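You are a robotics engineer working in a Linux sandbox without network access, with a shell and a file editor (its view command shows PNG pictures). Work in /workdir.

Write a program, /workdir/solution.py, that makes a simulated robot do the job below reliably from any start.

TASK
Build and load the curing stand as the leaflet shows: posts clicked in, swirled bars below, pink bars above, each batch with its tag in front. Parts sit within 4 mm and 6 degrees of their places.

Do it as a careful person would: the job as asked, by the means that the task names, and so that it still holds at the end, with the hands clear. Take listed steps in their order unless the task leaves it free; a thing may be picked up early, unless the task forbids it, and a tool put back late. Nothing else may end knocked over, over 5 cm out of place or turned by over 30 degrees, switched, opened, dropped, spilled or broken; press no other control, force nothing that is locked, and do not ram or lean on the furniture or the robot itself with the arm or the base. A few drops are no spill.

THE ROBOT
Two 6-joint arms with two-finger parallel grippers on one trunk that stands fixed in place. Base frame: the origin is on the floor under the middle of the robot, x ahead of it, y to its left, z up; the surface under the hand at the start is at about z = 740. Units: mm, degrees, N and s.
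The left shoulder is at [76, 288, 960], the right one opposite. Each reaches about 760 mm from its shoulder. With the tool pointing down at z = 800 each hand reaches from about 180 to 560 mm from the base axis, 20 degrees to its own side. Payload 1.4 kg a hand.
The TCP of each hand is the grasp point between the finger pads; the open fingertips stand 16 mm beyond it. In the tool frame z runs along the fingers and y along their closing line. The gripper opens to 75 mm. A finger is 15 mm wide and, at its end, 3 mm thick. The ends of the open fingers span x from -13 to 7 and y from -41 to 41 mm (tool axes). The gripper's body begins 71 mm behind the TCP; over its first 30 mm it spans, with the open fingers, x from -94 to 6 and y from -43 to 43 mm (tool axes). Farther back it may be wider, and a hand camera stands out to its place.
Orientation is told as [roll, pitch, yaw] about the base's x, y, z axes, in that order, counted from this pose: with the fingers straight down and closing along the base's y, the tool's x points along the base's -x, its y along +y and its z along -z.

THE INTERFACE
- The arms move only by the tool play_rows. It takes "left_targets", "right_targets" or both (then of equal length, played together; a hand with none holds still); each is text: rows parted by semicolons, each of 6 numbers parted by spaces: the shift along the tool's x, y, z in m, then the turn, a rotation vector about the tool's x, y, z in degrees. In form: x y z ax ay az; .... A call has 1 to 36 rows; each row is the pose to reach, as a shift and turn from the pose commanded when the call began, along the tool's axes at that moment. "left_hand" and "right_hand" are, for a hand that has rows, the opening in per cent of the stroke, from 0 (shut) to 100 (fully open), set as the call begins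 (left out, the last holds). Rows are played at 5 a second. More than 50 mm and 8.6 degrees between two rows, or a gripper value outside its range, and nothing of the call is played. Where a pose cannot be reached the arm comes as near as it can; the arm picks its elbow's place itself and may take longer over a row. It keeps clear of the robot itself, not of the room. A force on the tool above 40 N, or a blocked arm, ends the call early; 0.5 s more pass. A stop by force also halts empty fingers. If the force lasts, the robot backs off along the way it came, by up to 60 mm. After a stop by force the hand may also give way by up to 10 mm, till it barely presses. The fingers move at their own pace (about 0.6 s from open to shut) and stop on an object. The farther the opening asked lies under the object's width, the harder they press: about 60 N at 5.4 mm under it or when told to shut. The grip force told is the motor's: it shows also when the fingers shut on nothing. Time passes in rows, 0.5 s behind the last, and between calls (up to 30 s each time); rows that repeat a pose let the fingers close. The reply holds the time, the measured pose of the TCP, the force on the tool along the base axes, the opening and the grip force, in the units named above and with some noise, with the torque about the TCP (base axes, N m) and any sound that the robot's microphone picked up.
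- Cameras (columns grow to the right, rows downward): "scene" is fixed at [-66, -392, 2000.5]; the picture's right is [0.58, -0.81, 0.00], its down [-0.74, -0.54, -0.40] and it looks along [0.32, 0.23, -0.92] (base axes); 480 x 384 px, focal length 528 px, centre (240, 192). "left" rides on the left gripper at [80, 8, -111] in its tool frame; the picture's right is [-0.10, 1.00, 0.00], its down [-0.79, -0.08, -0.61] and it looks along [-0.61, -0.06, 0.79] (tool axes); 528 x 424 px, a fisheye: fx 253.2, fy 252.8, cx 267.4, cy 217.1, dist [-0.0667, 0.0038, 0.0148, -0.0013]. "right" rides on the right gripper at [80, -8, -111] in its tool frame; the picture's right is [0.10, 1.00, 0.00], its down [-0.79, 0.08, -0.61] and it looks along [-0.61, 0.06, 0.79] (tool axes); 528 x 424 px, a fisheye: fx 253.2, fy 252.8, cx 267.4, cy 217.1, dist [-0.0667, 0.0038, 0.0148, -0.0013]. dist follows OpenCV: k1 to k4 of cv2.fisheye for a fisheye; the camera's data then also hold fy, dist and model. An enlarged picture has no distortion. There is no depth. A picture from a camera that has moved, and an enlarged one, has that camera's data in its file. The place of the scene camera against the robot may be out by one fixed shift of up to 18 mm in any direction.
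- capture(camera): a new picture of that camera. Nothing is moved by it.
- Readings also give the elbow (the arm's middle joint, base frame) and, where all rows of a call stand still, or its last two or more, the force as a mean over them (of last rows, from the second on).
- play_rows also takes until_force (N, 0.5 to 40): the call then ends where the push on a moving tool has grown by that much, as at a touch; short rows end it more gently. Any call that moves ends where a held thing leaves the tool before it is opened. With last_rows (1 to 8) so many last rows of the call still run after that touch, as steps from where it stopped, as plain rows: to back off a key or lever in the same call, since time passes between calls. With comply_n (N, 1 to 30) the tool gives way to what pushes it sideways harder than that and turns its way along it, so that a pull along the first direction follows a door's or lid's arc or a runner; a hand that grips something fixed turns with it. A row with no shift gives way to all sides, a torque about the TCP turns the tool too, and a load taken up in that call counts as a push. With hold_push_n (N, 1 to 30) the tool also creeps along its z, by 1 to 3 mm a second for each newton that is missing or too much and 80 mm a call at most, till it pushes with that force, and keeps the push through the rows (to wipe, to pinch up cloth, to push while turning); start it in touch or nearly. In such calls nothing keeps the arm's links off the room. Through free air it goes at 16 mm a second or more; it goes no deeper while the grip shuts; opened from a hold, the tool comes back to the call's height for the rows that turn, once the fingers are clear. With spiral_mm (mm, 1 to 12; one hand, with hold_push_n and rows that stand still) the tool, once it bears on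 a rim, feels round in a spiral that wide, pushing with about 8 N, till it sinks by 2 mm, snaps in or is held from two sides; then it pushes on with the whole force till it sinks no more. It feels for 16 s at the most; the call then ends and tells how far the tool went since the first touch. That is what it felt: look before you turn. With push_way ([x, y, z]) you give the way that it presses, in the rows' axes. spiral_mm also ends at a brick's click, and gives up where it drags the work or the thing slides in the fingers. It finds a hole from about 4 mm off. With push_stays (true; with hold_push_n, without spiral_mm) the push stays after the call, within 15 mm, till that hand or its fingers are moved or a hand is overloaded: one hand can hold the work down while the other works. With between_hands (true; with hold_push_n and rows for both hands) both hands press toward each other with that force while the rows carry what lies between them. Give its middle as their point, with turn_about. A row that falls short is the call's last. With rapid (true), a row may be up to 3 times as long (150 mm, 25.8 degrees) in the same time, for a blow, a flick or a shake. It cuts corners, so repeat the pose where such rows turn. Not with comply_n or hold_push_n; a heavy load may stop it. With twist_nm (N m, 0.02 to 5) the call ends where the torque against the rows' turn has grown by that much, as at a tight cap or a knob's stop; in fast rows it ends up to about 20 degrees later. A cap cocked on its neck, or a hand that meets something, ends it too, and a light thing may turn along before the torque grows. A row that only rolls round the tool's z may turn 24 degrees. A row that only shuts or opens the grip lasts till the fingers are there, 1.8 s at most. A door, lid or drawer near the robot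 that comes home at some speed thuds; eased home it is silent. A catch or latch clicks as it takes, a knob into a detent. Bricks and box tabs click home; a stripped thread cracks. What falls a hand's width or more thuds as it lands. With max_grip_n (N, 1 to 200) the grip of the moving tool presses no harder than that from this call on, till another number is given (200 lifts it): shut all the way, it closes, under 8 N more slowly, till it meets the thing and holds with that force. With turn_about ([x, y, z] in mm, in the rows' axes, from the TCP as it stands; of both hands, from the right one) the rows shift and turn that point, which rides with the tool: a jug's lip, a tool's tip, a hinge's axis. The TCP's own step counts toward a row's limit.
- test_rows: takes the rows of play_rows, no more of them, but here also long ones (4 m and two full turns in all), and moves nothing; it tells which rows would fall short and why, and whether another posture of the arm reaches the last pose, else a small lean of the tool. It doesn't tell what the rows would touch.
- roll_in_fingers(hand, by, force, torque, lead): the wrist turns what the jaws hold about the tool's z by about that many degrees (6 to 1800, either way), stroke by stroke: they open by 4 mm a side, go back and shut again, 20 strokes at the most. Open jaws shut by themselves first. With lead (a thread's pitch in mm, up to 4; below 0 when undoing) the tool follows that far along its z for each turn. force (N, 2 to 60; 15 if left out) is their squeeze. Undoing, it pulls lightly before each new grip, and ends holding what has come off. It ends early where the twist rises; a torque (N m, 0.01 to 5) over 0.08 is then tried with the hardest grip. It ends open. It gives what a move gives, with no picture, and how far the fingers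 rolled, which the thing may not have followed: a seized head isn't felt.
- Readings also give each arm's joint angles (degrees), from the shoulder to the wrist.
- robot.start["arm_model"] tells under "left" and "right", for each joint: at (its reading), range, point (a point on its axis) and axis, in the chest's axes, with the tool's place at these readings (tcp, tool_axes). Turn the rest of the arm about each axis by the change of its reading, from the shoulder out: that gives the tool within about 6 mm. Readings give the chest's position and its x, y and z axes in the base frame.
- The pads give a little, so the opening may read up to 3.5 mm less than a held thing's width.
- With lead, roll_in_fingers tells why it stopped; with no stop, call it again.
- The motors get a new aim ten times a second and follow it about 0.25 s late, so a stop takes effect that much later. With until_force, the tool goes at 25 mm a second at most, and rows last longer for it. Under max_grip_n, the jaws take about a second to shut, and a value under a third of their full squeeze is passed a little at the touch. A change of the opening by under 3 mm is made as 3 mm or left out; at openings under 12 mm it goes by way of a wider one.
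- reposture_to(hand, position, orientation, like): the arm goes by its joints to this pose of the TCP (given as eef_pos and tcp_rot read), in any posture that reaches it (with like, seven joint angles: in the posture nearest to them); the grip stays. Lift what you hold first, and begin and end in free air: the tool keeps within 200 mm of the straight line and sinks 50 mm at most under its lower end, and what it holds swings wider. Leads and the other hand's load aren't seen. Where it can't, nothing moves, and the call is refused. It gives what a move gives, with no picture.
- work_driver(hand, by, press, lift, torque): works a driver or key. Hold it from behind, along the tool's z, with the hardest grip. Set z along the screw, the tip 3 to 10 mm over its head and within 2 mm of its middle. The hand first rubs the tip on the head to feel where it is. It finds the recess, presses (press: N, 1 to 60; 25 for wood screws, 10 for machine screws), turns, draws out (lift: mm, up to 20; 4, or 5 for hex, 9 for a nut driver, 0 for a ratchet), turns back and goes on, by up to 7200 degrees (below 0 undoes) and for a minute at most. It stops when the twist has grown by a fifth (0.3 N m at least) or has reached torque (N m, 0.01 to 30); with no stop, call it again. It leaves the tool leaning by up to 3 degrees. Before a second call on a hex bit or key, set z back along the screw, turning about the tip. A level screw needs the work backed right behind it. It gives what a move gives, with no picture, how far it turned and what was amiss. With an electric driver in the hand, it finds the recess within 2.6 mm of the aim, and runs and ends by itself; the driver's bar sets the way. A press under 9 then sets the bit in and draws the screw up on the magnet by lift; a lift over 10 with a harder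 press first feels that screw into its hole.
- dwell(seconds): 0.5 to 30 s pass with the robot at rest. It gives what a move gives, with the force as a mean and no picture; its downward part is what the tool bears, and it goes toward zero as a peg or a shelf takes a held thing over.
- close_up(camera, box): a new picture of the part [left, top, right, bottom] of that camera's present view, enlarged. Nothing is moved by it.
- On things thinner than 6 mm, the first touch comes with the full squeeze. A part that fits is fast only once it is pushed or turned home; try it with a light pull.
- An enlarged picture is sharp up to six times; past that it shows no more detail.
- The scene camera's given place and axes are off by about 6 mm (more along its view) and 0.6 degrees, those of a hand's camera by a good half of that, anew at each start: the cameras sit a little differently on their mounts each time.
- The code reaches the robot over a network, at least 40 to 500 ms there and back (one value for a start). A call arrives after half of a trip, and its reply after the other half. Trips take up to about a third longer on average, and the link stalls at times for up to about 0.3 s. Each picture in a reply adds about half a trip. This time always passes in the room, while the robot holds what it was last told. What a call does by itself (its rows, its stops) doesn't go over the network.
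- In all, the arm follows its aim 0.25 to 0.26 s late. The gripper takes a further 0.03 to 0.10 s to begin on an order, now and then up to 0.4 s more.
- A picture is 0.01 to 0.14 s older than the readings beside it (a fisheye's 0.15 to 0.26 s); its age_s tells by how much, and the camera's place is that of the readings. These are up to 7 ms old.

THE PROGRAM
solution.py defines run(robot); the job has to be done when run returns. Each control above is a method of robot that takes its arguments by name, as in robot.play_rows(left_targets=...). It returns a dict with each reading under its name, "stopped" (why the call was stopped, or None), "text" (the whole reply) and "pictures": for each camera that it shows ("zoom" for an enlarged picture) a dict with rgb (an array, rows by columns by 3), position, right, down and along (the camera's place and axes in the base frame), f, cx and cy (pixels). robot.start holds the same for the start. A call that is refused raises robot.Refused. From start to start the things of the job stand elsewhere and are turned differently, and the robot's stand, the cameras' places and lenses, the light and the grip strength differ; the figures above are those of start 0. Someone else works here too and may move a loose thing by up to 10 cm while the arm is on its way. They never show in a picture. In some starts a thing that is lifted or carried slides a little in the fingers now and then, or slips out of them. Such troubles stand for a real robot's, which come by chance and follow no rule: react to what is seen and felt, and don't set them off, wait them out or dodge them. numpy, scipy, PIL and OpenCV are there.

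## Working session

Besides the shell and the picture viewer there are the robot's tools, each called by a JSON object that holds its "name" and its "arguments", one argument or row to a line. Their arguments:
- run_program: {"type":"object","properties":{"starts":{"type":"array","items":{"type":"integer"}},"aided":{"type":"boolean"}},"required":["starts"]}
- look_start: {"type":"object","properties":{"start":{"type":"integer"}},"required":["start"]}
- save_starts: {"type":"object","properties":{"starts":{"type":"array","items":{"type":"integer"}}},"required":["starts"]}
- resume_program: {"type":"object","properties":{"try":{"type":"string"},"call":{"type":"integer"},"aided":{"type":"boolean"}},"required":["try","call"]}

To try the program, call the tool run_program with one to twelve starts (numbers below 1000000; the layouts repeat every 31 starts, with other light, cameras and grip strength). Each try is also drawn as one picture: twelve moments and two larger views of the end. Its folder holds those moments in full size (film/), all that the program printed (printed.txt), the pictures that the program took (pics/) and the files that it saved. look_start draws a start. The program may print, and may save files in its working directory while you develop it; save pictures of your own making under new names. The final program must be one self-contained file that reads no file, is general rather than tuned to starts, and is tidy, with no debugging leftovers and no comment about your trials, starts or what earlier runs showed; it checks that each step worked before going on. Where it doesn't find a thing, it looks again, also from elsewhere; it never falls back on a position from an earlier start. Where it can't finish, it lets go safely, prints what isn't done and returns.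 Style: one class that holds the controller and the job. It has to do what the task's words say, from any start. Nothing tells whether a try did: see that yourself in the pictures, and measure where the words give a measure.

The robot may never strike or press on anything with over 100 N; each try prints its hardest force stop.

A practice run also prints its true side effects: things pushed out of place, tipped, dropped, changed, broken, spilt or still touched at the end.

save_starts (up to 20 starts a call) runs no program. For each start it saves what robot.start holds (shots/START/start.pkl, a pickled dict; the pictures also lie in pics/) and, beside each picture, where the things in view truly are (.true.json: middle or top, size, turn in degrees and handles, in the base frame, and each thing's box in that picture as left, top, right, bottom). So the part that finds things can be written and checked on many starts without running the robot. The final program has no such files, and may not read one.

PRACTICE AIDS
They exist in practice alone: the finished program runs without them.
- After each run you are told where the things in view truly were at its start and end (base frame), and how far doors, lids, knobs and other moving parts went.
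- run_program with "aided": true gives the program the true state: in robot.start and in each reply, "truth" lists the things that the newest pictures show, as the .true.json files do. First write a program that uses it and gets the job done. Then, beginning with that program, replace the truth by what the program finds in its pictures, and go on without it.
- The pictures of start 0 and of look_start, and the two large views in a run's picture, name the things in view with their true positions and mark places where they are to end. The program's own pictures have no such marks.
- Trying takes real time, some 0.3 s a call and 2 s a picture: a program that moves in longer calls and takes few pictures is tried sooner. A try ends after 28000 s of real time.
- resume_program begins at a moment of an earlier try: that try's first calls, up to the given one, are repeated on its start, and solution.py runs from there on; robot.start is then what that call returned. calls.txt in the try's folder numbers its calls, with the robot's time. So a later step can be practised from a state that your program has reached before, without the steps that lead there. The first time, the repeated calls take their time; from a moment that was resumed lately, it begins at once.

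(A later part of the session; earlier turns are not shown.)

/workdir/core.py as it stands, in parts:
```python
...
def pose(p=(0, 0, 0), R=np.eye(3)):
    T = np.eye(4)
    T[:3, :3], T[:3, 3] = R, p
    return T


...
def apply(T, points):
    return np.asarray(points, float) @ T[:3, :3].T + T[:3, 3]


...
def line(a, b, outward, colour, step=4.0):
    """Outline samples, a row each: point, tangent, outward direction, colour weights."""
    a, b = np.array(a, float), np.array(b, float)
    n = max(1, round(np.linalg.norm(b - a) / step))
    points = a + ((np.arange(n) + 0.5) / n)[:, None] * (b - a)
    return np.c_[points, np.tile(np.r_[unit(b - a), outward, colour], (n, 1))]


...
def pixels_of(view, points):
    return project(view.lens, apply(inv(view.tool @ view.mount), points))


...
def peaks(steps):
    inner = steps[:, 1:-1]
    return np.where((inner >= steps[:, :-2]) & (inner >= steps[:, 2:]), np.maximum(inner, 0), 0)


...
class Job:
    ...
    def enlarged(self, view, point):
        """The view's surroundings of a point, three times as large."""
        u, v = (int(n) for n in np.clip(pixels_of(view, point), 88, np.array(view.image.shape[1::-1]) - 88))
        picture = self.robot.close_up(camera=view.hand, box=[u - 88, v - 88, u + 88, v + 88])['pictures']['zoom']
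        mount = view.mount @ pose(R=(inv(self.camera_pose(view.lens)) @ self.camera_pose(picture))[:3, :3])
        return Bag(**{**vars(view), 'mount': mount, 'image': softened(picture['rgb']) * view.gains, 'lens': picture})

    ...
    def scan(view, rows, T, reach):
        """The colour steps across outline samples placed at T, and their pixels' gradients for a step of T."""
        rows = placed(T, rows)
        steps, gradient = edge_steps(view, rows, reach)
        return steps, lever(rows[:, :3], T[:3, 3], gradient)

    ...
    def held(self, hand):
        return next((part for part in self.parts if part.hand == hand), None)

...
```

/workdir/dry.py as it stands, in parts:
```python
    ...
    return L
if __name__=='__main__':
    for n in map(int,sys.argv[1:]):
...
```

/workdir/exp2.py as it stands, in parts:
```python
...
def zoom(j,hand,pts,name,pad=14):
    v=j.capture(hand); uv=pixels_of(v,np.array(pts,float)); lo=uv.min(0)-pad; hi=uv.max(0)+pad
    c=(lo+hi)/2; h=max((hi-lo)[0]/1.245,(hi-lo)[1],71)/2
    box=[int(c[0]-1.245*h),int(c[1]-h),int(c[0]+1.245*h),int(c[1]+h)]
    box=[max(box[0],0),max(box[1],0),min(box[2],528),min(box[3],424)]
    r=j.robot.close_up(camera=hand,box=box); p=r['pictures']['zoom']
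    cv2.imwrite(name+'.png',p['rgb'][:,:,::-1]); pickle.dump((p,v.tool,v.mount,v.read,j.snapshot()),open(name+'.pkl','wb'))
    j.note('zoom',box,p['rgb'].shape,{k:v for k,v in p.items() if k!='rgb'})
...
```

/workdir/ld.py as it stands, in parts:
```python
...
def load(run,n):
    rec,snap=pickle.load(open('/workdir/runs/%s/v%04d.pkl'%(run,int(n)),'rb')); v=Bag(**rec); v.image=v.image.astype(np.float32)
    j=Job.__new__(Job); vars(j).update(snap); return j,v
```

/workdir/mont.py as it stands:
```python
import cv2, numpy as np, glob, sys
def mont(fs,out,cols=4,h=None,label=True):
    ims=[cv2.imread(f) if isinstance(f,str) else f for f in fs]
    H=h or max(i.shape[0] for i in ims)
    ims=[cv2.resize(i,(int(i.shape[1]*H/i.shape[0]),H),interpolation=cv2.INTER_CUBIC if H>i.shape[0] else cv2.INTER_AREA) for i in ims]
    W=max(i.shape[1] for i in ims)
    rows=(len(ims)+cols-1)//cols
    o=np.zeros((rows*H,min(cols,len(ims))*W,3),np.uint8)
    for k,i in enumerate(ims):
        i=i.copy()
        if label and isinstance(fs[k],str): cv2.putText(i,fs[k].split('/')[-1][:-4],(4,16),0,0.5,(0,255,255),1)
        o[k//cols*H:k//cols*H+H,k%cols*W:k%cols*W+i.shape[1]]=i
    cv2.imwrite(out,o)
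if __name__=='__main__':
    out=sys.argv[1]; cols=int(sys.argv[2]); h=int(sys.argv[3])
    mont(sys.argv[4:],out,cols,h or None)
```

{"name": "run_program", "arguments": {
  "starts": [35,36,39,40,33,37],
  "aided": true
}}

```text
start 35: the program ran to its end; ended at 384 s after 173 calls; force stops 0; side effects: none; picture: runs/034_start35/film.png
truly, at the start (base frame, mm): bottom slatted shelf middle [417.0, 76.0, 748.0], turned -94.0 degrees; green-ended shelf middle [245.0, 84.0, 748.0], turned -89.0 degrees; swirled soap bar middle [201.0, 346.0, 770.0], turned -86.0 degrees; swirled soap bar middle [253.0, 367.0, 770.0], turned -88.0 degrees; swirled soap bar middle [340.0, 316.0, 770.0], turned -94.0 degrees; swirled soap bar middle [392.0, 358.0, 770.0], turned -83.0 degrees; swirled soap bar middle [459.0, 361.0, 770.0], turned -98.0 degrees; swirled soap bar middle [519.0, 352.0, 770.0], turned -85.0 degrees; batch tag middle [544.0, 212.0, 764.0], turned -93.0 degrees; rose clay soap bar middle [213.0, -150.0, 770.0], turned -86.0 degrees; rose clay soap bar middle [273.0, -226.0, 770.0], turned -84.0 degrees; rose clay soap bar middle [325.0, -175.0, 770.0], turned -90.0 degrees; rose clay soap bar middle [389.0, -185.0, 770.0], turned -70.0 degrees; rose clay soap bar middle [455.0, -212.0, 770.0], turned -101.0 degrees; rose clay soap bar middle [545.0, -199.0, 770.0], turned -103.0 degrees; batch tag middle [532.0, -57.0, 764.0], turned -93.0 degrees
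truly, at the end (base frame, mm): bottom slatted shelf middle [417.0, 76.0, 748.0], turned -94.0 degrees; green-ended shelf middle [245.0, 84.0, 748.0], turned -89.0 degrees; swirled soap bar middle [201.0, 346.0, 770.0], turned -86.0 degrees; swirled soap bar middle [417.0, -43.0, 778.0], turned -4.0 degrees; swirled soap bar middle [420.0, 3.0, 778.0], turned -4.0 degrees; swirled soap bar middle [425.0, 50.0, 778.0], turned -4.0 degrees; swirled soap bar middle [427.0, 99.0, 778.0], turned 176.0 degrees; swirled soap bar middle [430.0, 148.0, 778.0], turned -5.0 degrees; batch tag middle [544.0, 212.0, 764.0], turned -93.0 degrees; rose clay soap bar middle [213.0, -150.0, 770.0], turned -86.0 degrees; rose clay soap bar middle [273.0, -226.0, 770.0], turned -84.0 degrees; rose clay soap bar middle [325.0, -175.0, 770.0], turned -90.0 degrees; rose clay soap bar middle [389.0, -185.0, 770.0], turned -70.0 degrees; rose clay soap bar middle [455.0, -212.0, 770.0], turned -101.0 degrees; rose clay soap bar middle [545.0, -199.0, 770.0], turned -103.0 degrees; batch tag middle [532.0, -57.0, 764.0], turned -93.0 degrees
Stopped because no arm reaches. Not in place: swirled bar (1), swirl tag (1), post (4), green shelf (1), pink bar (6), rose tag (1).

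start 36: the program ran to its end; ended at 572 s after 287 calls; force stops 0; side effects: none; picture: runs/034_start36/film.png
truly, at the start (base frame, mm): bottom slatted shelf middle [415.0, -75.0, 748.0], turned -88.0 degrees; green-ended shelf middle [241.0, -55.0, 748.0], turned -90.0 degrees; swirled soap bar middle [206.0, 214.0, 770.0], turned -107.0 degrees; swirled soap bar middle [270.0, 175.0, 770.0], turned -88.0 degrees; swirled soap bar middle [327.0, 211.0, 770.0], turned -77.0 degrees; swirled soap bar middle [390.0, 211.0, 770.0], turned -93.0 degrees; swirled soap bar middle [458.0, 203.0, 770.0], turned -84.0 degrees; swirled soap bar middle [540.0, 148.0, 770.0], turned -85.0 degrees; batch tag middle [531.0, 52.0, 764.0], turned -89.0 degrees; rose clay soap bar middle [206.0, -312.0, 770.0], turned -98.0 degrees; rose clay soap bar middle [257.0, -355.0, 770.0], turned -91.0 degrees; rose clay soap bar middle [323.0, -336.0, 770.0], turned -80.0 degrees; rose clay soap bar middle [404.0, -325.0, 770.0], turned -94.0 degrees; rose clay soap bar middle [461.0, -348.0, 770.0], turned -85.0 degrees; rose clay soap bar middle [594.0, -321.0, 770.0], turned -102.0 degrees; batch tag middle [534.0, -218.0, 764.0], turned -89.0 degrees
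truly, at the end (base frame, mm): bottom slatted shelf middle [414.0, -74.0, 748.0], turned -88.0 degrees; green-ended shelf middle [241.0, -55.0, 748.0], turned -90.0 degrees; swirled soap bar middle [425.0, -97.0, 778.0], turned 2.0 degrees; swirled soap bar middle [428.0, -194.0, 778.0], turned -177.0 degrees; swirled soap bar middle [425.0, -146.0, 778.0], turned -178.0 degrees; swirled soap bar middle [424.0, -50.0, 778.0], turned 2.0 degrees; swirled soap bar middle [423.0, -3.0, 778.0], turned 2.0 degrees; swirled soap bar middle [540.0, 148.0, 770.0], turned -85.0 degrees; batch tag middle [531.0, 52.0, 764.0], turned -89.0 degrees; rose clay soap bar middle [206.0, -312.0, 770.0], turned -98.0 degrees; rose clay soap bar middle [257.0, -355.0, 770.0], turned -91.0 degrees; rose clay soap bar middle [323.0, -336.0, 770.0], turned -80.0 degrees; rose clay soap bar middle [404.0, -325.0, 770.0], turned -94.0 degrees; rose clay soap bar middle [461.0, -348.0, 770.0], turned -85.0 degrees; rose clay soap bar middle [594.0, -321.0, 770.0], turned -102.0 degrees; batch tag middle [534.0, -218.0, 764.0], turned -89.0 degrees
Stopped because the swirled bar is not where it was. Not in place: swirled bar (1), swirl tag (1), post (4), green shelf (1), pink bar (6), rose tag (1).

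start 39: the program ran to its end; ended at 534 s after 290 calls; force stops 0; side effects: cr rose tag is still touched; picture: runs/034_start39/film.png
truly, at the start (base frame, mm): bottom slatted shelf middle [422.0, 80.0, 748.0], turned -91.0 degrees; green-ended shelf middle [240.0, 82.0, 748.0], turned -91.0 degrees; swirled soap bar middle [209.0, 319.0, 770.0], turned -78.0 degrees; swirled soap bar middle [266.0, 348.0, 770.0], turned -87.0 degrees; swirled soap bar middle [322.0, 323.0, 770.0], turned -83.0 degrees; swirled soap bar middle [401.0, 369.0, 770.0], turned -88.0 degrees; swirled soap bar middle [450.0, 326.0, 770.0], turned -86.0 degrees; swirled soap bar middle [525.0, 344.0, 770.0], turned -100.0 degrees; batch tag middle [558.0, 204.0, 764.0], turned -96.0 degrees; rose clay soap bar middle [207.0, -153.0, 770.0], turned -101.0 degrees; rose clay soap bar middle [263.0, -180.0, 770.0], turned -90.0 degrees; rose clay soap bar middle [327.0, -212.0, 770.0], turned -100.0 degrees; rose clay soap bar middle [397.0, -187.0, 770.0], turned -91.0 degrees; rose clay soap bar middle [457.0, -193.0, 770.0], turned -86.0 degrees; rose clay soap bar middle [529.0, -164.0, 770.0], turned -56.0 degrees; batch tag middle [530.0, -65.0, 764.0], turned -96.0 degrees
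truly, at the end (base frame, mm): bottom slatted shelf middle [422.0, 80.0, 748.0], turned -91.0 degrees; green-ended shelf middle [240.0, 82.0, 748.0], turned -91.0 degrees; swirled soap bar middle [430.0, 7.0, 778.0], turned 179.0 degrees; swirled soap bar middle [428.0, -40.0, 778.0], turned -1.0 degrees; swirled soap bar middle [432.0, 54.0, 778.0], turned -1.0 degrees; swirled soap bar middle [430.0, 104.0, 778.0], turned -1.0 degrees; swirled soap bar middle [433.0, 152.0, 778.0], turned -2.0 degrees; swirled soap bar middle [430.0, 201.0, 778.0], turned 179.0 degrees; batch tag middle [364.0, 82.0, 763.0], turned -91.0 degrees; rose clay soap bar middle [207.0, -153.0, 770.0], turned -101.0 degrees; rose clay soap bar middle [263.0, -180.0, 770.0], turned -90.0 degrees; rose clay soap bar middle [327.0, -212.0, 770.0], turned -100.0 degrees; rose clay soap bar middle [397.0, -187.0, 770.0], turned -91.0 degrees; rose clay soap bar middle [457.0, -193.0, 770.0], turned -86.0 degrees; rose clay soap bar middle [529.0, -164.0, 770.0], turned -56.0 degrees; batch tag middle [390.0, -279.0, 767.0], turned -91.0 degrees
AttributeError: 'types.SimpleNamespace' object has no attribute 'kind'

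start 40: the program ran to its end; ended at 946 s after 713 calls; force stops 0; side effects: cr rose tag is still touched; picture: runs/034_start40/film.png
truly, at the start (base frame, mm): bottom slatted shelf middle [470.0, -122.0, 748.0], turned -89.0 degrees; green-ended shelf middle [285.0, -132.0, 748.0], turned -89.0 degrees; swirled soap bar middle [267.0, 124.0, 770.0], turned -101.0 degrees; swirled soap bar middle [330.0, 137.0, 770.0], turned -82.0 degrees; swirled soap bar middle [380.0, 111.0, 770.0], turned -92.0 degrees; swirled soap bar middle [434.0, 165.0, 770.0], turned -90.0 degrees; swirled soap bar middle [492.0, 130.0, 770.0], turned -103.0 degrees; swirled soap bar middle [590.0, 153.0, 770.0], turned -91.0 degrees; batch tag middle [607.0, 32.0, 764.0], turned -96.0 degrees; rose clay soap bar middle [246.0, -363.0, 770.0], turned -98.0 degrees; rose clay soap bar middle [323.0, -402.0, 770.0], turned -77.0 degrees; rose clay soap bar middle [386.0, -363.0, 770.0], turned -96.0 degrees; rose clay soap bar middle [451.0, -382.0, 770.0], turned -92.0 degrees; rose clay soap bar middle [511.0, -398.0, 770.0], turned -89.0 degrees; rose clay soap bar middle [626.0, -367.0, 770.0], turned -107.0 degrees; batch tag middle [578.0, -237.0, 764.0], turned -96.0 degrees
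truly, at the end (base frame, mm): bottom slatted shelf middle [470.0, -122.0, 748.0], turned -89.0 degrees; green-ended shelf middle [285.0, -132.0, 748.0], turned -89.0 degrees; swirled soap bar middle [480.0, -242.0, 778.0], turned -178.0 degrees; swirled soap bar middle [479.0, -194.0, 778.0], turned -178.0 degrees; swirled soap bar middle [479.0, -145.0, 778.0], turned -178.0 degrees; swirled soap bar middle [478.0, -96.0, 778.0], turned -178.0 degrees; swirled soap bar middle [477.0, -51.0, 778.0], turned -179.0 degrees; swirled soap bar middle [476.0, -2.0, 778.0], turned 1.0 degrees; batch tag middle [378.0, -123.0, 741.0], turned -90.0 degrees; rose clay soap bar middle [246.0, -363.0, 770.0], turned -98.0 degrees; rose clay soap bar middle [323.0, -402.0, 770.0], turned -77.0 degrees; rose clay soap bar middle [386.0, -363.0, 770.0], turned -96.0 degrees; rose clay soap bar middle [451.0, -382.0, 770.0], turned -92.0 degrees; rose clay soap bar middle [511.0, -398.0, 770.0], turned -89.0 degrees; rose clay soap bar middle [626.0, -367.0, 770.0], turned -107.0 degrees; batch tag middle [265.0, 107.0, 759.0], turned -20.0 degrees
AttributeError: 'types.SimpleNamespace' object has no attribute 'kind'

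start 33: the program ran to its end; ended at 435 s after 229 calls; force stops 0; side effects: none; picture: runs/034_start33/film.png
truly, at the start (base frame, mm): bottom slatted shelf middle [415.0, -20.0, 748.0], turned -90.0 degrees; green-ended shelf middle [267.0, -7.0, 748.0], turned -90.0 degrees; swirled soap bar middle [199.0, 224.0, 770.0], turned -78.0 degrees; swirled soap bar middle [279.0, 245.0, 770.0], turned -85.0 degrees; swirled soap bar middle [339.0, 235.0, 770.0], turned -92.0 degrees; swirled soap bar middle [395.0, 262.0, 770.0], turned -81.0 degrees; swirled soap bar middle [450.0, 240.0, 770.0], turned -95.0 degrees; swirled soap bar middle [562.0, 241.0, 770.0], turned -77.0 degrees; batch tag middle [525.0, 100.0, 764.0], turned -87.0 degrees; rose clay soap bar middle [200.0, -275.0, 770.0], turned -95.0 degrees; rose clay soap bar middle [278.0, -255.0, 770.0], turned -85.0 degrees; rose clay soap bar middle [338.0, -300.0, 770.0], turned -92.0 degrees; rose clay soap bar middle [397.0, -304.0, 770.0], turned -86.0 degrees; rose clay soap bar middle [450.0, -297.0, 770.0], turned -87.0 degrees; rose clay soap bar middle [519.0, -273.0, 770.0], turned -93.0 degrees; batch tag middle [537.0, -170.0, 764.0], turned -87.0 degrees
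truly, at the end (base frame, mm): bottom slatted shelf middle [414.0, -20.0, 748.0], turned -90.0 degrees; green-ended shelf middle [267.0, -7.0, 748.0], turned -90.0 degrees; swirled soap bar middle [199.0, 224.0, 770.0], turned -78.0 degrees; swirled soap bar middle [424.0, -140.0, 778.0], turned 180.0 degrees; swirled soap bar middle [425.0, -91.0, 778.0], turned 0.0 degrees; swirled soap bar middle [425.0, -45.0, 778.0], turned 0.0 degrees; swirled soap bar middle [424.0, 3.0, 778.0], turned -180.0 degrees; swirled soap bar middle [422.0, 52.0, 778.0], turned 0.0 degrees; batch tag middle [525.0, 100.0, 764.0], turned -87.0 degrees; rose clay soap bar middle [200.0, -275.0, 770.0], turned -95.0 degrees; rose clay soap bar middle [278.0, -255.0, 770.0], turned -85.0 degrees; rose clay soap bar middle [338.0, -300.0, 770.0], turned -92.0 degrees; rose clay soap bar middle [397.0, -304.0, 770.0], turned -86.0 degrees; rose clay soap bar middle [450.0, -297.0, 770.0], turned -87.0 degrees; rose clay soap bar middle [519.0, -273.0, 770.0], turned -93.0 degrees; batch tag middle [537.0, -170.0, 764.0], turned -87.0 degrees
Stopped because no arm reaches. Not in place: swirled bar (1), swirl tag (1), post (4), green shelf (1), pink bar (6), rose tag (1).

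start 37: the program ran to its end; ended at 461 s after 241 calls; force stops 0; side effects: cr rose tag is still touched; picture: runs/034_start37/film.png
truly, at the start (base frame, mm): bottom slatted shelf middle [444.0, 89.0, 748.0], turned -86.0 degrees; green-ended shelf middle [252.0, 69.0, 748.0], turned -95.0 degrees; swirled soap bar middle [214.0, 338.0, 770.0], turned -87.0 degrees; swirled soap bar middle [275.0, 323.0, 770.0], turned -74.0 degrees; swirled soap bar middle [334.0, 329.0, 770.0], turned -85.0 degrees; swirled soap bar middle [392.0, 320.0, 770.0], turned -89.0 degrees; swirled soap bar middle [456.0, 353.0, 770.0], turned -102.0 degrees; swirled soap bar middle [566.0, 311.0, 770.0], turned -98.0 degrees; batch tag middle [562.0, 180.0, 764.0], turned -89.0 degrees; rose clay soap bar middle [193.0, -220.0, 770.0], turned -76.0 degrees; rose clay soap bar middle [258.0, -175.0, 770.0], turned -93.0 degrees; rose clay soap bar middle [336.0, -174.0, 770.0], turned -85.0 degrees; rose clay soap bar middle [393.0, -205.0, 770.0], turned -91.0 degrees; rose clay soap bar middle [453.0, -186.0, 770.0], turned -107.0 degrees; rose clay soap bar middle [526.0, -187.0, 770.0], turned -87.0 degrees; batch tag middle [568.0, -90.0, 764.0], turned -89.0 degrees
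truly, at the end (base frame, mm): bottom slatted shelf middle [444.0, 89.0, 748.0], turned -86.0 degrees; green-ended shelf middle [252.0, 69.0, 748.0], turned -95.0 degrees; swirled soap bar middle [459.0, -29.0, 778.0], turned -176.0 degrees; swirled soap bar middle [455.0, 18.0, 778.0], turned 4.0 degrees; swirled soap bar middle [454.0, 66.0, 778.0], turned 4.0 degrees; swirled soap bar middle [450.0, 115.0, 778.0], turned 3.0 degrees; swirled soap bar middle [446.0, 162.0, 778.0], turned -176.0 degrees; swirled soap bar middle [443.0, 209.0, 778.0], turned -176.0 degrees; batch tag middle [387.0, 85.0, 763.0], turned -86.0 degrees; rose clay soap bar middle [193.0, -220.0, 770.0], turned -76.0 degrees; rose clay soap bar middle [258.0, -175.0, 770.0], turned -93.0 degrees; rose clay soap bar middle [336.0, -174.0, 770.0], turned -85.0 degrees; rose clay soap bar middle [393.0, -205.0, 770.0], turned -91.0 degrees; rose clay soap bar middle [453.0, -186.0, 770.0], turned -107.0 degrees; rose clay soap bar middle [526.0, -187.0, 770.0], turned -87.0 degrees; batch tag middle [312.0, -272.0, 765.0], turned -91.0 degrees
AttributeError: 'types.SimpleNamespace' object has no attribute 'kind'
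```

```bash
cd /workdir && K=. python3 st.py runs/034_* | cut -c1-200; grep -h ' foot ' runs/034_*/log.txt | awk '{printf "%s,%s ", $4,$5}'
```

```text
runs/034_start33
 23 swirb7R t35 t52 L5 p12 | in -2.4,-1.4,-6 | dn -1 | res 2,-0,-1 0.96 
 54 swirb11L t28 t84 L10 p22 | in -0.1,0.5,-0 0.1,0.5,-0 2.4,0.3,0 2.6,0.3,0 -1.7,1.2,-4 | dn 0 | res 1,1,0 0.89 
 112 swirb10L t20 t45 L6 p9 | in -1.7,1.3,-7 | dn 1 | res 0,-0,0 0.87 
 140 swirb8L t10 t38 L6 p6 | in -1.1,0.4,-4 | dn 1 | res 0,-1,0 0.94 
 164 swirb9L t10 t154 L15 p19 | in 0.4,-0.6,1 0.5,-0.6,1 1.8,-0.5,0 2.0,-0.5,0 -3.2,-0.2,-2 -4.8,0.9,-7 | dn 1 | res -1,0,0 0.97 TROUBLE no arm reaches TROUBLE no arm reaches TROUBLE no arm reaches TR
runs/034_start35
 23 swirb12L t10 t60 L6 p9 | in -0.7,1.5,-4 | dn -2 | res -0,2,0 0.96 
 53 swirb7L t28 t7 L1 p0 | in  | dn  | res  
 55 swirb10L t10 t54 L7 p11 | in -0.8,0.3,-4 | dn -0 | res -0,0,-0 0.97 
 87 swirb11L t10 t40 L5 p4 | in -1.4,0.4,-5 | dn 1 | res -0,0,0 0.94 
 109 swirb8L t10 t43 L6 p7 | in -2.3,1.1,-5 | dn -0 | res -1,0,-0 0.94 
 135 swirb9L t10 t121 L11 p8 | in -2.3,1.1,-5 | dn 0 | res -1,1,-0 0.97 TROUBLE no arm reaches TROUBLE no arm reaches TROUBLE no arm reaches TROUBLE no arm reaches TROUBLE no arm reaches TROUBLE no ar
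runs/034_start36
 23 swirb9R t20 t46 L6 p7 | in -1.6,-1.0,-5 | dn -1 | res 1,-0,-0 0.95 
 50 swirb12R t35 t55 L7 p17 | in -2.3,-1.5,-5 | dn -1 | res -2,-1,-0 0.85 
 87 swirb11L t35 t50 L6 p6 | in -0.7,0.9,-7 | dn 0 | res 1,1,-1 0.94 
 115 swirb7L t20 t89 L12 p29 | in -0.2,0.0,1 -0.1,0.0,1 2.2,0.7,1 2.3,0.7,1 -2.4,0.6,-1 -2.7,1.0,-3 -3.8,1.9,-6 | dn 1 | res -1,1,1 0.90 
 184 swirb8L t10 t63 L10 p13 | in 0.3,-0.8,0 0.4,-0.8,0 1.4,-0.1,0 1.5,-0.1,-0 -3.1,1.2,-3 | dn -1 | res 2,-0,1 0.96 
 229 swirb10L t10 t51 L6 p0 | in  | dn  | res  TROUBLE the swirled bar is not where it was
 242 swirb10L t20 t38 L4 p0 | in  | dn  | res  TROUBLE the swirled bar is not where it was
 252 swirb10L t20 t31 L4 p0 | in  | dn  | res  TROUBLE the swirled bar is not where it was
 262 swirb10L t20 t30 L4 p0 | in  | dn  | res  TROUBLE the swirled bar is not where it was
 272 swirb10L t20 t31 L4 p0 | in  | dn  | res  TROUBLE the swirled bar is not where it was
 282 swirb10L t20 t26 L1 p0 | in  | dn  | res  TROUBLE the swirled bar is not where it was
runs/034_start37
 23 swirb9L t20 t57 L6 p8 | in -0.3,1.1,-5 | dn -1 | res -1,1,-0 0.93 
 52 swirb8L t10 t45 L6 p8 | in -1.9,0.5,-3 | dn -2 | res -2,1,-0 0.96 
 79 swirb7L t10 t48 L6 p10 | in -2.1,1.0,-6 | dn 0 | res -0,0,-1 0.85 
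 108 swirb11L t10 t44 L6 p7 | in -1.7,0.2,-3 | dn -0 | res -2,1,-0 0.90 
 134 swirb10L t10 t42 L6 p9 | in -2.7,0.6,-5 | dn -0 | res -2,1,-0 0.97 
 161 swirb12L t10 t25 L4 p0 | in  | dn  | res  TROUBLE the swirled bar is not where it was
 171 swirb12L t10 t50 L5 p4 | in -3.4,-0.2,-5 | dn 1 | res -1,-0,-0 0.95 
 193 swirt19L t20 t41 L5 p10 | in -0.4,0.7,-5 | dn -1 | res -0,-1,1 0.99 
 224 roset20R t20 t17 L1 p0 | in  | dn  | res  
 228 roset20R t15 t29 L2 p5 | in  | dn  | res  
runs/034_start39
 23 swirb8L t20 t69 L6 p14 | in -0.3,1.5,-4 | dn -1 | res -1,1,0 0.89 
 58 swirb10L t20 t42 L5 p5 | in -1.7,0.7,-5 | dn -2 | res 0,-1,0 0.98 
 81 swirb9L t10 t45 L5 p6 | in -2.3,0.9,-7 | dn 2 -1 | res 1,-1,0 0.84 
 106 swirb12L t10 t68 L12 p11 | in 0.5,-0.5,0 0.7,-0.5,1 1.5,-0.3,0 1.6,-0.4,0 -4.6,0.9,-6 | dn 0 | res -2,-0,-0 0.85 
 152 swirb7L t10 t63 L9 p7 | in 0.2,-1.0,1 0.3,-1.0,1 0.4,-0.9,1 2.3,-0.6,1 2.4,-0.5,1 -3.4,0.7,-3 | dn 0 | res 1,1,1 0.92 
 192 swirb11L t10 t24 L4 p0 | in  | dn  | res  TROUBLE the swirled bar is not where it was
 201 swirb11L t10 t77 L9 p6 | in 1.5,-0.4,2 1.6,-0.4,2 1.7,-0.4,2 3.0,0.2,2 3.2,0.2,2 3.4,0.2,2 -4.1,0.1,-4 | dn 2 1 | res -2,1,0 0.89 
 244 swirt19L t20 t49 L7 p11 | in 0.3,0.3,-5 | dn 0 | res -1,1,1 0.98 
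 280 roset20R t20 t31 L2 p0 | in  | dn  | res  
runs/034_start40
 23 swirb10R t10 t48 L6 p12 | in -2.0,-0.5,-7 | dn 0 | res -1,-0,-0 0.97 
 54 swirb9R t20 t47 L7 p11 | in -1.9,-0.6,-5 | dn -0 | res -1,-1,0 0.96 
 86 swirb8R t20 t60 L11 p15 | in -1.3,-0.7,-2 -1.6,-0.8,-3 2.0,-0.5,-0 2.2,-0.5,-0 -3.1,-0.4,-3 | dn -1 | res -2,-0,-0 0.96 
 134 swirb12R t35 t45 L6 p12 | in -2.8,-1.3,-7 | dn -1 | res 0,1,-0 0.96 
 165 swirb7L t28 t17 L1 p0 | in  | dn  | res  
 170 swirb7L t28 t59 L11 p19 | in -0.6,0.3,-2 0.6,-0.8,-2 2.5,-0.3,1 2.6,-0.3,1 -2.5,1.1,-4 | dn 0 | res 0,-1,1 0.94 
 222 swirb11L t20 t71 L9 p0 | in  | dn  | res  TROUBLE the swirled bar is not where it was
 241 swirb11L t20 t24 L4 p0 | in  | dn  | res  TROUBLE the swirled bar is not where it was
 251 swirb11L t20 t52 L6 p9 | in -0.9,0.5,-4 | dn -0 | res 0,-1,0 0.97 
 280 swirt19L t40 t5 L1 p0 | in  | dn  | res  
 282 swirt19L t30 t426 L41 p285 | in -5.5,0.1,9 -0.9,1.2,14 0.4,-0.5,1 -0.4,-0.4,1 0.5,2.5,-5 -2.2,3.3,3 2.6,-0.4,4 -4.1,4.4,-20 | dn 8 6 -4 | res -1,0,-5 0.62 
 701 roset20R t20 t32 L2 p2 | in  | dn  | res  
-0.09,-4.35 1.21,-4.54 1.70,-2.00 1.19,0.44 0.99,-0.30 0.60,-2.33 1.78,-0.41 1.26,-0.14 1.29,-0.14 0.01,0.41 0.06,-0.58 0.08,-4.33 1.47,-1.12 1.57,-3.15 0.64,-2.51 2.11,0.58 0.62,1.29 0.65,0.86 2.18,-0.42 2.50,0.14 2.43,2.41 0.49,-2.18 1.56,-2.60 1.37,2.12 1.61,-3.50 2.03,-2.53 0.95,0.43 1.15,-3.79 0.36,-2.62 0.89,-2.17 0.01,-4.70 -0.63,-0.77 3.77,-3.33 
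```

```bash
cd /workdir && awk '/FOOL/{c=1} c' runs/034_start36/log.txt | grep -vE 'pulse|glide|trim' | cut -c1-170 | head -50
```

```text
229 365 FOOL swirled bar 10 [-60.0 20.0 0.00 0.00 0.00 20.0]
229 365 plan swirled bar 10 left turn 0 0 tilt 10.00 lean 0 at [0.00 0.00 13.0] open 44 spare 8
229 365 CHECKPOINT swirled_bar
231 371 look left [470.4 168.8 832.8] jump [0.66 0.25 3.3 0.04 0.08 0.01] b1.00 g0.94 r0.89
231 371 follow swirled bar 10 [3.2 1.49 0.01 -0.01 0.01 -0.17] 0.15
231 371 follow swirled bar 10 [12.9 5.0 0.32 -0.01 0.06 -3.1] 0.19
231 371 TROUBLE the swirled bar is not where it was
231 371 CHECKPOINT trouble
234 380 look left [346.4 346.7 983.5] jump [-0.54 -0.94 -0.84 -0.90 0.07 -0.05] b1.00 g1.00 r1.00
236 382 look left [344.4 371.4 984.9] jump [0.58 0.35 0.32 -0.07 -0.26 0.15] b0.98 g1.00 r1.00
238 384 look left [345.5 313.4 984.6] jump [-0.64 0.64 -0.21 0.09 0.24 0.10] b0.99 g1.00 r0.99
238 384 refound swirled bar 0.28 [4.4 1.06 6.1 -6.0 18.1 -3.6]
240 398 look left [345.7 379.0 984.3] jump [0.71 -0.04 0.11 0.07 -0.24 -0.03] b0.98 g1.00 r0.99
240 398 refound swirled bar 0.32 [6.1 2.77 5.0 -4.7 17.5 0.56]
242 416 look left [345.2 274.3 984.4] jump [-0.46 0.25 -0.48 0.20 0.28 -0.02] b1.00 g1.00 r0.99
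242 416 refound swirled bar 0.92 [87.3 -49.2 0.03 0.11 0.17 57.1]
242 416 plan swirled bar 10 left turn 0 0 tilt 20.00 lean 0 at [0.00 0.00 13.0] open 44 spare 8
242 416 CHECKPOINT swirled_bar
245 442 look left [552.5 113.4 830.5] jump [0.67 0.40 2.64 0.11 0.03 -0.24] b0.97 r1.00
245 442 follow swirled bar 10 [0.05 0.50 -0.28 -0.04 -0.03 1.54] 0.42
245 442 follow swirled bar 10 [0.49 1.73 2.09 0.01 -1.14 7.3] 0.52
245 442 TROUBLE the swirled bar is not where it was
245 442 CHECKPOINT trouble
248 450 look left [349.4 356.9 984.3] jump [-0.49 -0.99 -1.76 -0.36 -0.11 0.07] b1.00 g1.00 r0.98
250 452 look left [340.8 387.5 983.7] jump [0.01 -0.18 0.25 -0.33 -0.02 0.07] b0.99 g1.00 r1.00
252 454 look left [376.5 295.7 983.7] jump [0.75 0.39 0.30 0.24 -0.24 0.03] b0.99 g1.00 r1.00
252 454 refound swirled bar 0.95 [1.35 0.54 0.92 -0.97 -1.91 3.3]
252 454 plan swirled bar 10 left turn 0 0 tilt 20.00 lean 0 at [0.00 0.00 13.0] open 44 spare 8
252 454 CHECKPOINT swirled_bar
255 473 look left [553.8 112.9 830.9] jump [-0.19 0.61 1.50 0.38 0.29 -0.09] b0.99 r1.00
255 473 follow swirled bar 10 [0.41 0.66 -0.09 -0.09 0.10 4.9] 0.53
255 473 follow swirled bar 10 [0.31 3.8 -0.13 -0.19 0.63 10.2] 0.57
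255 473 TROUBLE the swirled bar is not where it was
255 473 CHECKPOINT trouble
258 481 look left [354.7 359.0 984.1] jump [0.26 -0.81 -1.58 -0.32 -0.22 0.03] b1.00 g1.00 r0.99
260 483 look left [339.5 385.9 984.0] jump [-0.52 -0.46 0.29 -0.35 0.17 0.04] b0.99 g1.00 r1.00
262 485 look left [376.2 295.2 984.3] jump [0.67 0.87 0.11 0.20 -0.18 0.10] b1.00 g1.00 r1.00
262 485 refound swirled bar 0.96 [0.11 1.00 -0.35 0.42 0.40 2.12]
262 485 plan swirled bar 10 left turn 0 0 tilt 20.00 lean 0 at [0.00 0.00 13.0] open 44 spare 8
262 485 CHECKPOINT swirled_bar
265 503 look left [553.7 113.4 830.3] jump [-0.39 0.02 1.45 0.31 0.21 -0.23] b0.99 r1.00
265 503 follow swirled bar 10 [0.20 -1.26 0.10 -0.05 -0.06 1.41] 0.51
265 503 follow swirled bar 10 [-0.38 4.1 0.95 -0.06 0.19 9.8] 0.59
265 503 TROUBLE the swirled bar is not where it was
265 503 CHECKPOINT trouble
268 511 look left [353.2 359.7 983.1] jump [0.10 -0.23 -1.38 -0.26 -0.15 0.10] b1.00 g1.00 r0.99
270 513 look left [339.3 386.1 984.7] jump [-0.40 -0.49 0.26 -0.33 0.06 -0.06] b1.00 g1.00 r1.00
272 515 look left [376.0 296.6 984.3] jump [0.71 0.65 0.02 0.25 -0.15 0.11] b1.00 g1.00 r1.00
272 515 refound swirled bar 0.94 [0.21 0.56 0.32 -0.48 -0.18 1.61]
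272 515 plan swirled bar 10 left turn 0 0 tilt 20.00 lean 0 at [0.00 0.00 13.0] open 44 spare 8
```

```bash
cd /workdir && cat > ft.py <<'EOF'
import sys,re
for run in sys.argv[1:]:
    cur=None
    for l in open(run+'/log.txt'):
        w=l.replace('[',' ').replace(']',' ').split()
        if len(w)<3: continue
        if w[2]=='foot': cur=[run[-2:],w[0],'dz',w[3],'shift',w[4]]; ins=[]
        if cur and w[2]=='in': ins.append('%s/%s'%(w[10],w[12]))
        if cur and w[2]=='result': print(*cur,'|',*ins,'| res',w[5],w[6]); cur=None
EOF
python3 ft.py runs/034_*; python3 mont.py v/m.jpg 2 520 runs/034_start36/o0242.jpg runs/034_start36/o0245.jpg
```

```text
33 38 dz -0.09 shift -4.35 | -2.39/-6.4 | res 1.97 -0.02
33 65 dz 1.21 shift -4.54 | -0.05/-0.12 0.05/-0.14 2.43/0.15 2.59/0.11 -1.71/-3.9 | res 1.41 1.27
33 121 dz 1.70 shift -2.00 | -1.71/-6.6 | res 0.41 -0.22
33 147 dz 1.19 shift 0.44 | -1.05/-4.3 | res 0.15 -0.56
33 176 dz 0.99 shift -0.30 | 0.43/0.51 0.54/0.54 1.83/0.12 1.97/0.19 -3.2/-2.13 -4.8/-7.2 | res -1.12 0.17
35 33 dz 0.60 shift -2.33 | -0.69/-3.8 | res -0.14 1.54
35 63 dz 1.78 shift -0.41 | -0.77/-4.0 | res -0.47 0.38
35 94 dz 1.26 shift -0.14 | -1.44/-5.3 | res -0.32 0.22
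35 118 dz 1.29 shift -0.14 | -2.34/-5.3 | res -1.22 0.20
35 144 dz 0.01 shift 0.41 | -2.29/-5.2 | res -1.07 0.72
36 32 dz 0.06 shift -0.58 | -1.60/-5.0 | res 1.00 -0.27
36 61 dz 0.08 shift -4.33 | -2.32/-5.4 | res -1.69 -0.51
36 98 dz 1.47 shift -1.12 | -0.67/-6.8 | res 0.74 0.52
36 126 dz 1.57 shift -3.15 | -0.19/0.79 -0.08/0.77 2.22/0.89 2.33/0.87 -2.44/-1.40 -2.73/-2.52 -3.8/-6.2 | res -0.73 0.74
36 191 dz 0.64 shift -2.51 | 0.33/0.15 0.42/0.15 1.36/0.02 1.46/-0.03 -3.1/-3.4 | res 1.70 -0.48
37 34 dz 2.11 shift 0.58 | -0.35/-5.0 | res -0.75 1.29
37 59 dz 0.62 shift 1.29 | -1.93/-3.2 | res -2.47 0.53
37 90 dz 0.65 shift 0.86 | -2.08/-6.4 | res -0.12 0.23
37 115 dz 2.18 shift -0.42 | -1.68/-3.4 | res -2.14 0.67
37 142 dz 2.50 shift 0.14 | -2.73/-5.0 | res -1.95 0.51
37 179 dz 2.43 shift 2.41 | -3.4/-5.3 | res -0.96 -0.06
39 36 dz 0.49 shift -2.18 | -0.34/-4.5 | res -0.90 0.59
39 68 dz 1.56 shift -2.60 | -1.74/-5.0 | res 0.28 -1.14
39 88 dz 1.37 shift 2.12 | -2.30/-7.3 | res 0.67 -1.25
39 113 dz 1.61 shift -3.50 | 0.53/0.44 0.72/0.59 1.48/0.36 1.63/0.38 -4.6/-6.1 | res -1.96 -0.17
39 160 dz 2.03 shift -2.53 | 0.22/1.10 0.31/1.04 0.43/1.04 2.31/0.63 2.38/0.64 -3.4/-3.3 | res 0.66 0.65
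39 208 dz 0.95 shift 0.43 | 1.49/1.85 1.57/1.91 1.69/1.82 3.0/1.63 3.2/1.55 3.4/1.55 -4.1/-3.7 | res -1.90 0.60
40 37 dz 1.15 shift -3.79 | -1.98/-6.6 | res -0.57 -0.44
40 63 dz 0.36 shift -2.62 | -1.92/-4.6 | res -1.02 -0.70
40 93 dz 0.89 shift -2.17 | -1.34/-2.42 -1.55/-2.68 2.01/-0.43 2.16/-0.50 -3.1/-3.2 | res -1.52 -0.06
40 148 dz 0.01 shift -4.70 | -2.81/-6.7 | res 0.06 0.71
40 181 dz -0.63 shift -0.77 | -0.59/-1.67 0.59/-1.53 2.54/0.85 2.63/0.83 -2.51/-3.7 | res 0.30 -1.00
40 263 dz 3.77 shift -3.33 | -0.91/-3.7 | res 0.16 -0.61
```

View /workdir/v/m.jpg

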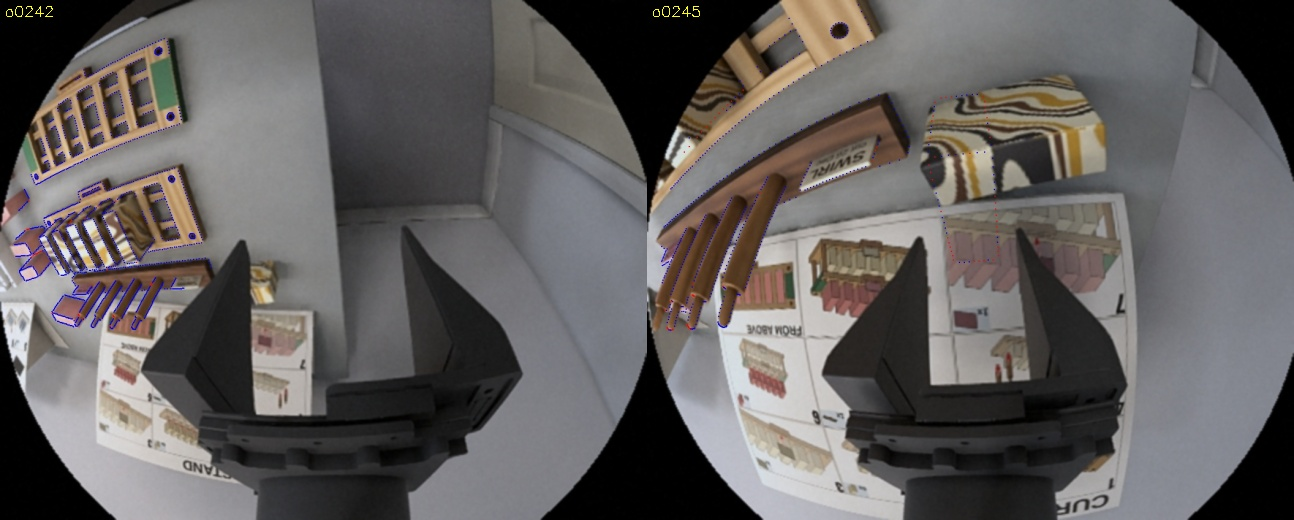

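```bash
cd /workdir && ls runs/034_start33/pics | sed -n '20,34p'; cat ld.py; cat runs/034_start33/pics/$(ls runs/034_start33/pics | grep zoom.json | head -1); sed -n '36,40p' runs/034_start33/calls.txt | cut -c1-150; ls runs/034_start33/v00[23]*
```

```text
023_right.png
026_right.json
026_right.png
028_right.json
028_right.png
031_right.json
031_right.png
036_right.json
036_right.png
049_right.json
049_right.png
050_zoom.json
050_zoom.png
056_right.json
056_right.png
import sys,pickle; sys.path.insert(0,'/workdir')
import numpy as np,cv2,core
from core import *
np.set_printoptions(precision=2,suppress=True,linewidth=200)
def load(run,n):
    rec,snap=pickle.load(open('/workdir/runs/%s/v%04d.pkl'%(run,int(n)),'rb')); v=Bag(**rec); v.image=v.image.astype(np.float32)
    j=Job.__new__(Job); vars(j).update(snap); return j,v
{"position": [296.1, 126.1, 834.8], "right": [-0.972, -0.2155, -0.0939], "down": [-0.1349, 0.1841, 0.9736], "along": [-0.1925, 0.959, -0.2081], "f": 475.9, "cx": 235.9, "cy": 579.1, "age_s": 0.233}36 89.2 s play_rows
37 89.3 s capture
38 89.5 s close_up
39 91.5 s play_rows
40 99.5 s play_rows
runs/034_start33/v0021.pkl
runs/034_start33/v0023.pkl
runs/034_start33/v0026.pkl
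runs/034_start33/v0037.pkl
```

```bash
cd /workdir && cat > fo.py <<'EOF'
from ld import *
import json,glob,re
def zoom_of(run,n):
    calls=[int(l.split()[0]) for l in open('runs/%s/calls.txt'%run) if 'close_up' in l]
    f=sorted(glob.glob('runs/%s/pics/*zoom.png'%run),key=lambda f:int(re.findall(r'(\d+)_zoom',f)[0]))[calls.index(n)]
    p=json.load(open(f[:-3]+'json')); p['rgb']=cv2.imread(f)[:,:,::-1]; return p
def get(run,n):
    j,v=load(run,n-1); p=zoom_of(run,n); j.robot=Bag(close_up=lambda **k:{'pictures':{'zoom':p}}); bar=j.held(v.hand); return j,v,bar
if __name__=='__main__':
    ims=[]
    for a in sys.argv[1:]:
        s,n=a.split(':'); j,v,bar=get('034_start'+s,int(n))
        T=v.tool@bar.grip; c=j.enlarged(v,apply(T,(-41.5,0,-30)))
        u,w=pixels_of(c,apply(T,(-41.5,0,-30))).astype(int); S=3
        im=cv2.resize(np.clip(c.image[:,:,::-1],0,255).astype(np.uint8),None,fx=S,fy=S,interpolation=cv2.INTER_CUBIC)
        for dx in range(-4,5,2):
            for y in (-16,16):
                q=((pixels_of(c,apply(T,(-41.5+dx,y,-30)))+.5)*S).astype(int); cv2.circle(im,tuple(map(int,q)),2,(0,0,255) if dx==0 else (255,0,0),-1)
        im=np.pad(im,((300,300),(300,300),(0,0)))[300+w*S-110:300+w*S+130,300+u*S-200:300+u*S+200].copy(); cv2.putText(im,a,(4,14),0,.5,(0,255,255)); ims.append(im)
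    while len(ims)%3: ims.append(0*ims[0])
    cv2.imwrite('v/m.jpg',np.vstack([np.hstack(ims[i:i+3]) for i in range(0,len(ims),3)]))
EOF
python3 fo.py 33:38 33:65 36:126 39:113 33:176 39:208 40:148 37:179 40:93
```

```text
(no output)
```

View /workdir/v/m.jpg

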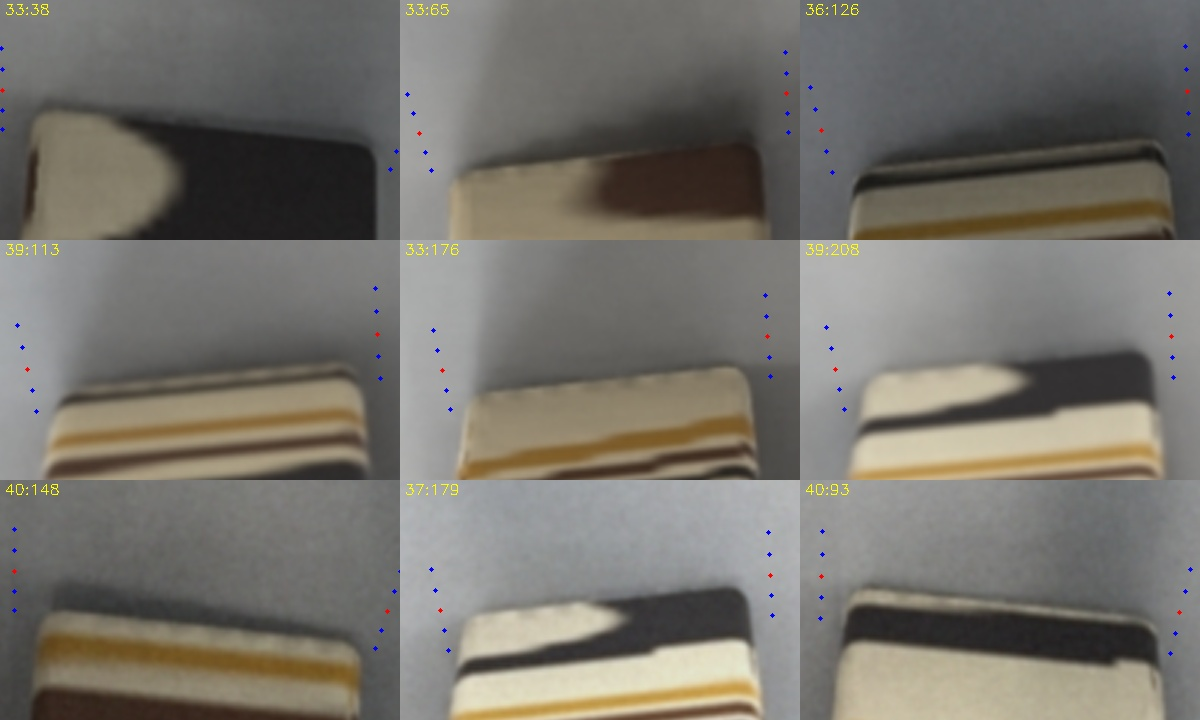

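```bash
cd /workdir && cat > fo2.py <<'EOF'
from fo import *
for run in sorted(glob.glob('runs/034_*')):
    for l in open(run+'/log.txt'):
        w=l.split()
        if w[2:3]==['foot']:
            j,v,bar=get(run[5:],int(w[0])); T=v.tool@bar.grip@pose((-float(w[4]),0,0)); x,_,z=BAR
            c=j.enlarged(v,apply(T,(-x,0,-z)))
            steps,J=j.scan(c,line((-x,-10,-z),(-x,10,-z),(-1,0,-1),ANY,1),T,27); k=J[:,:3].mean(0)@T[:3,0]
            m=np.median(steps,0); pk=peaks(m[None])[0]; idx=np.nonzero(pk>1.8)[0][::-1][:6]
            print(run[-2:],w[0],'px/mm %.1f noise %.1f'%(k,np.median(steps[:,-20:])),' '.join('%.1f:%.0f'%((i-len(pk)//2)/2/k,pk[i]) for i in idx))
EOF
python3 fo2.py
```

```text
33 38 px/mm -3.1 noise 0.8 -4.4:6 -4.0:6 -2.7:14
33 65 px/mm -3.1 noise 1.0 -4.5:3 -3.6:3 -3.2:4 -2.8:3 -1.5:2 -0.2:12
33 121 px/mm -3.3 noise 0.6 -2.0:3 -0.8:6 0.3:22 1.5:18 2.6:33 6.5:23
33 147 px/mm -3.4 noise 0.5 0.4:6 1.2:22 2.7:30 4.3:31 5.5:39 7.2:42
33 176 px/mm -3.4 noise 0.6 -0.3:2 1.5:5 2.4:20 7.6:14 8.0:18
35 33 px/mm -3.6 noise 0.8 -2.3:2 -1.0:29 -0.4:40 0.1:33 0.7:35 2.7:2
35 63 px/mm -3.7 noise 1.0 -2.4:2 -2.0:2 -1.8:2 -1.4:2 -0.4:3 0.4:14
35 94 px/mm -3.7 noise 1.0 -2.4:2 -2.2:2 -1.9:2 -1.6:2 -0.1:8 0.4:30
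35 118 px/mm -3.7 noise 0.8 -0.1:7 0.5:35 2.0:39 3.6:41 4.9:52 6.6:51
35 144 px/mm -3.7 noise 0.8 0.4:35 5.5:15 6.0:20 6.6:14 7.4:20
36 32 px/mm -3.5 noise 1.0 -0.6:12 0.6:2 1.2:2 1.4:2 7.2:2
36 61 px/mm -3.1 noise 1.6 -6.9:2 -6.6:2 -4.3:5 -3.0:14 -1.6:19 5.3:26
36 98 px/mm -3.1 noise 0.7 -1.1:2 -0.2:2 1.3:16
36 126 px/mm -3.5 noise 1.0 -3.9:2 -3.1:2 -2.3:3 -1.9:3 -1.4:3 0.9:17
36 191 px/mm -3.6 noise 0.7 -1.8:2 -1.5:2 -1.3:2 -0.1:4 0.1:4 0.7:20
37 34 px/mm -3.4 noise 1.4 -6.0:2 -1.2:2 0.6:7 2.0:19 3.3:37 5.7:2
37 59 px/mm -3.5 noise 1.6 -7.3:2 -5.7:2 -4.9:2 -3.3:2 -2.6:2 -1.9:2
37 90 px/mm -3.5 noise 1.4 -7.0:2 -2.9:2 0.9:5 1.6:16 3.0:2 5.1:14
37 115 px/mm -3.5 noise 1.2 -0.4:15 0.3:19 1.1:29 3.7:22 4.8:23 5.9:30
37 142 px/mm -3.6 noise 1.1 -2.5:2 0.1:6 0.8:25 2.2:38 3.8:38 4.9:47
37 179 px/mm -3.5 noise 1.1 2.4:7 3.1:29 4.1:2 6.5:7 7.5:6
39 36 px/mm -3.4 noise 0.7 -2.2:4 -0.6:17 0.3:23 1.5:22 1.9:20 4.9:2
39 68 px/mm -3.5 noise 0.5 -3.0:5 -2.6:5 -0.1:13 0.9:25 4.9:18 6.9:17
39 88 px/mm -3.5 noise 1.2 1.1:2 2.1:10 5.5:13
39 113 px/mm -3.6 noise 1.0 -5.0:2 -3.1:3 -2.2:5 -1.4:14 -0.6:15 0.1:26
39 160 px/mm -3.6 noise 0.6 0.4:14
39 208 px/mm -3.5 noise 0.6 0.4:5 1.4:17 4.8:13 5.8:7 6.8:42
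40 37 px/mm -3.6 noise 1.3 -5.9:2 -3.8:6 -2.8:24 -2.1:42 0.6:29 1.8:21
40 63 px/mm -3.4 noise 1.1 -2.6:5 -1.5:17 7.6:3
40 93 px/mm -3.5 noise 1.1 -3.3:2 -2.2:9 -1.4:23 -0.6:33 3.6:45 5.1:2
40 148 px/mm -3.1 noise 1.1 -4.7:3 -4.1:5 -3.2:7 -2.4:3 -1.1:25 1.1:21
40 181 px/mm -3.2 noise 0.8 -0.8:6 0.3:14 2.9:20 5.7:20 7.6:24
40 263 px/mm -3.4 noise 1.5 -7.7:2 -3.3:20 -2.0:2 4.2:8 4.9:10 5.8:7
```

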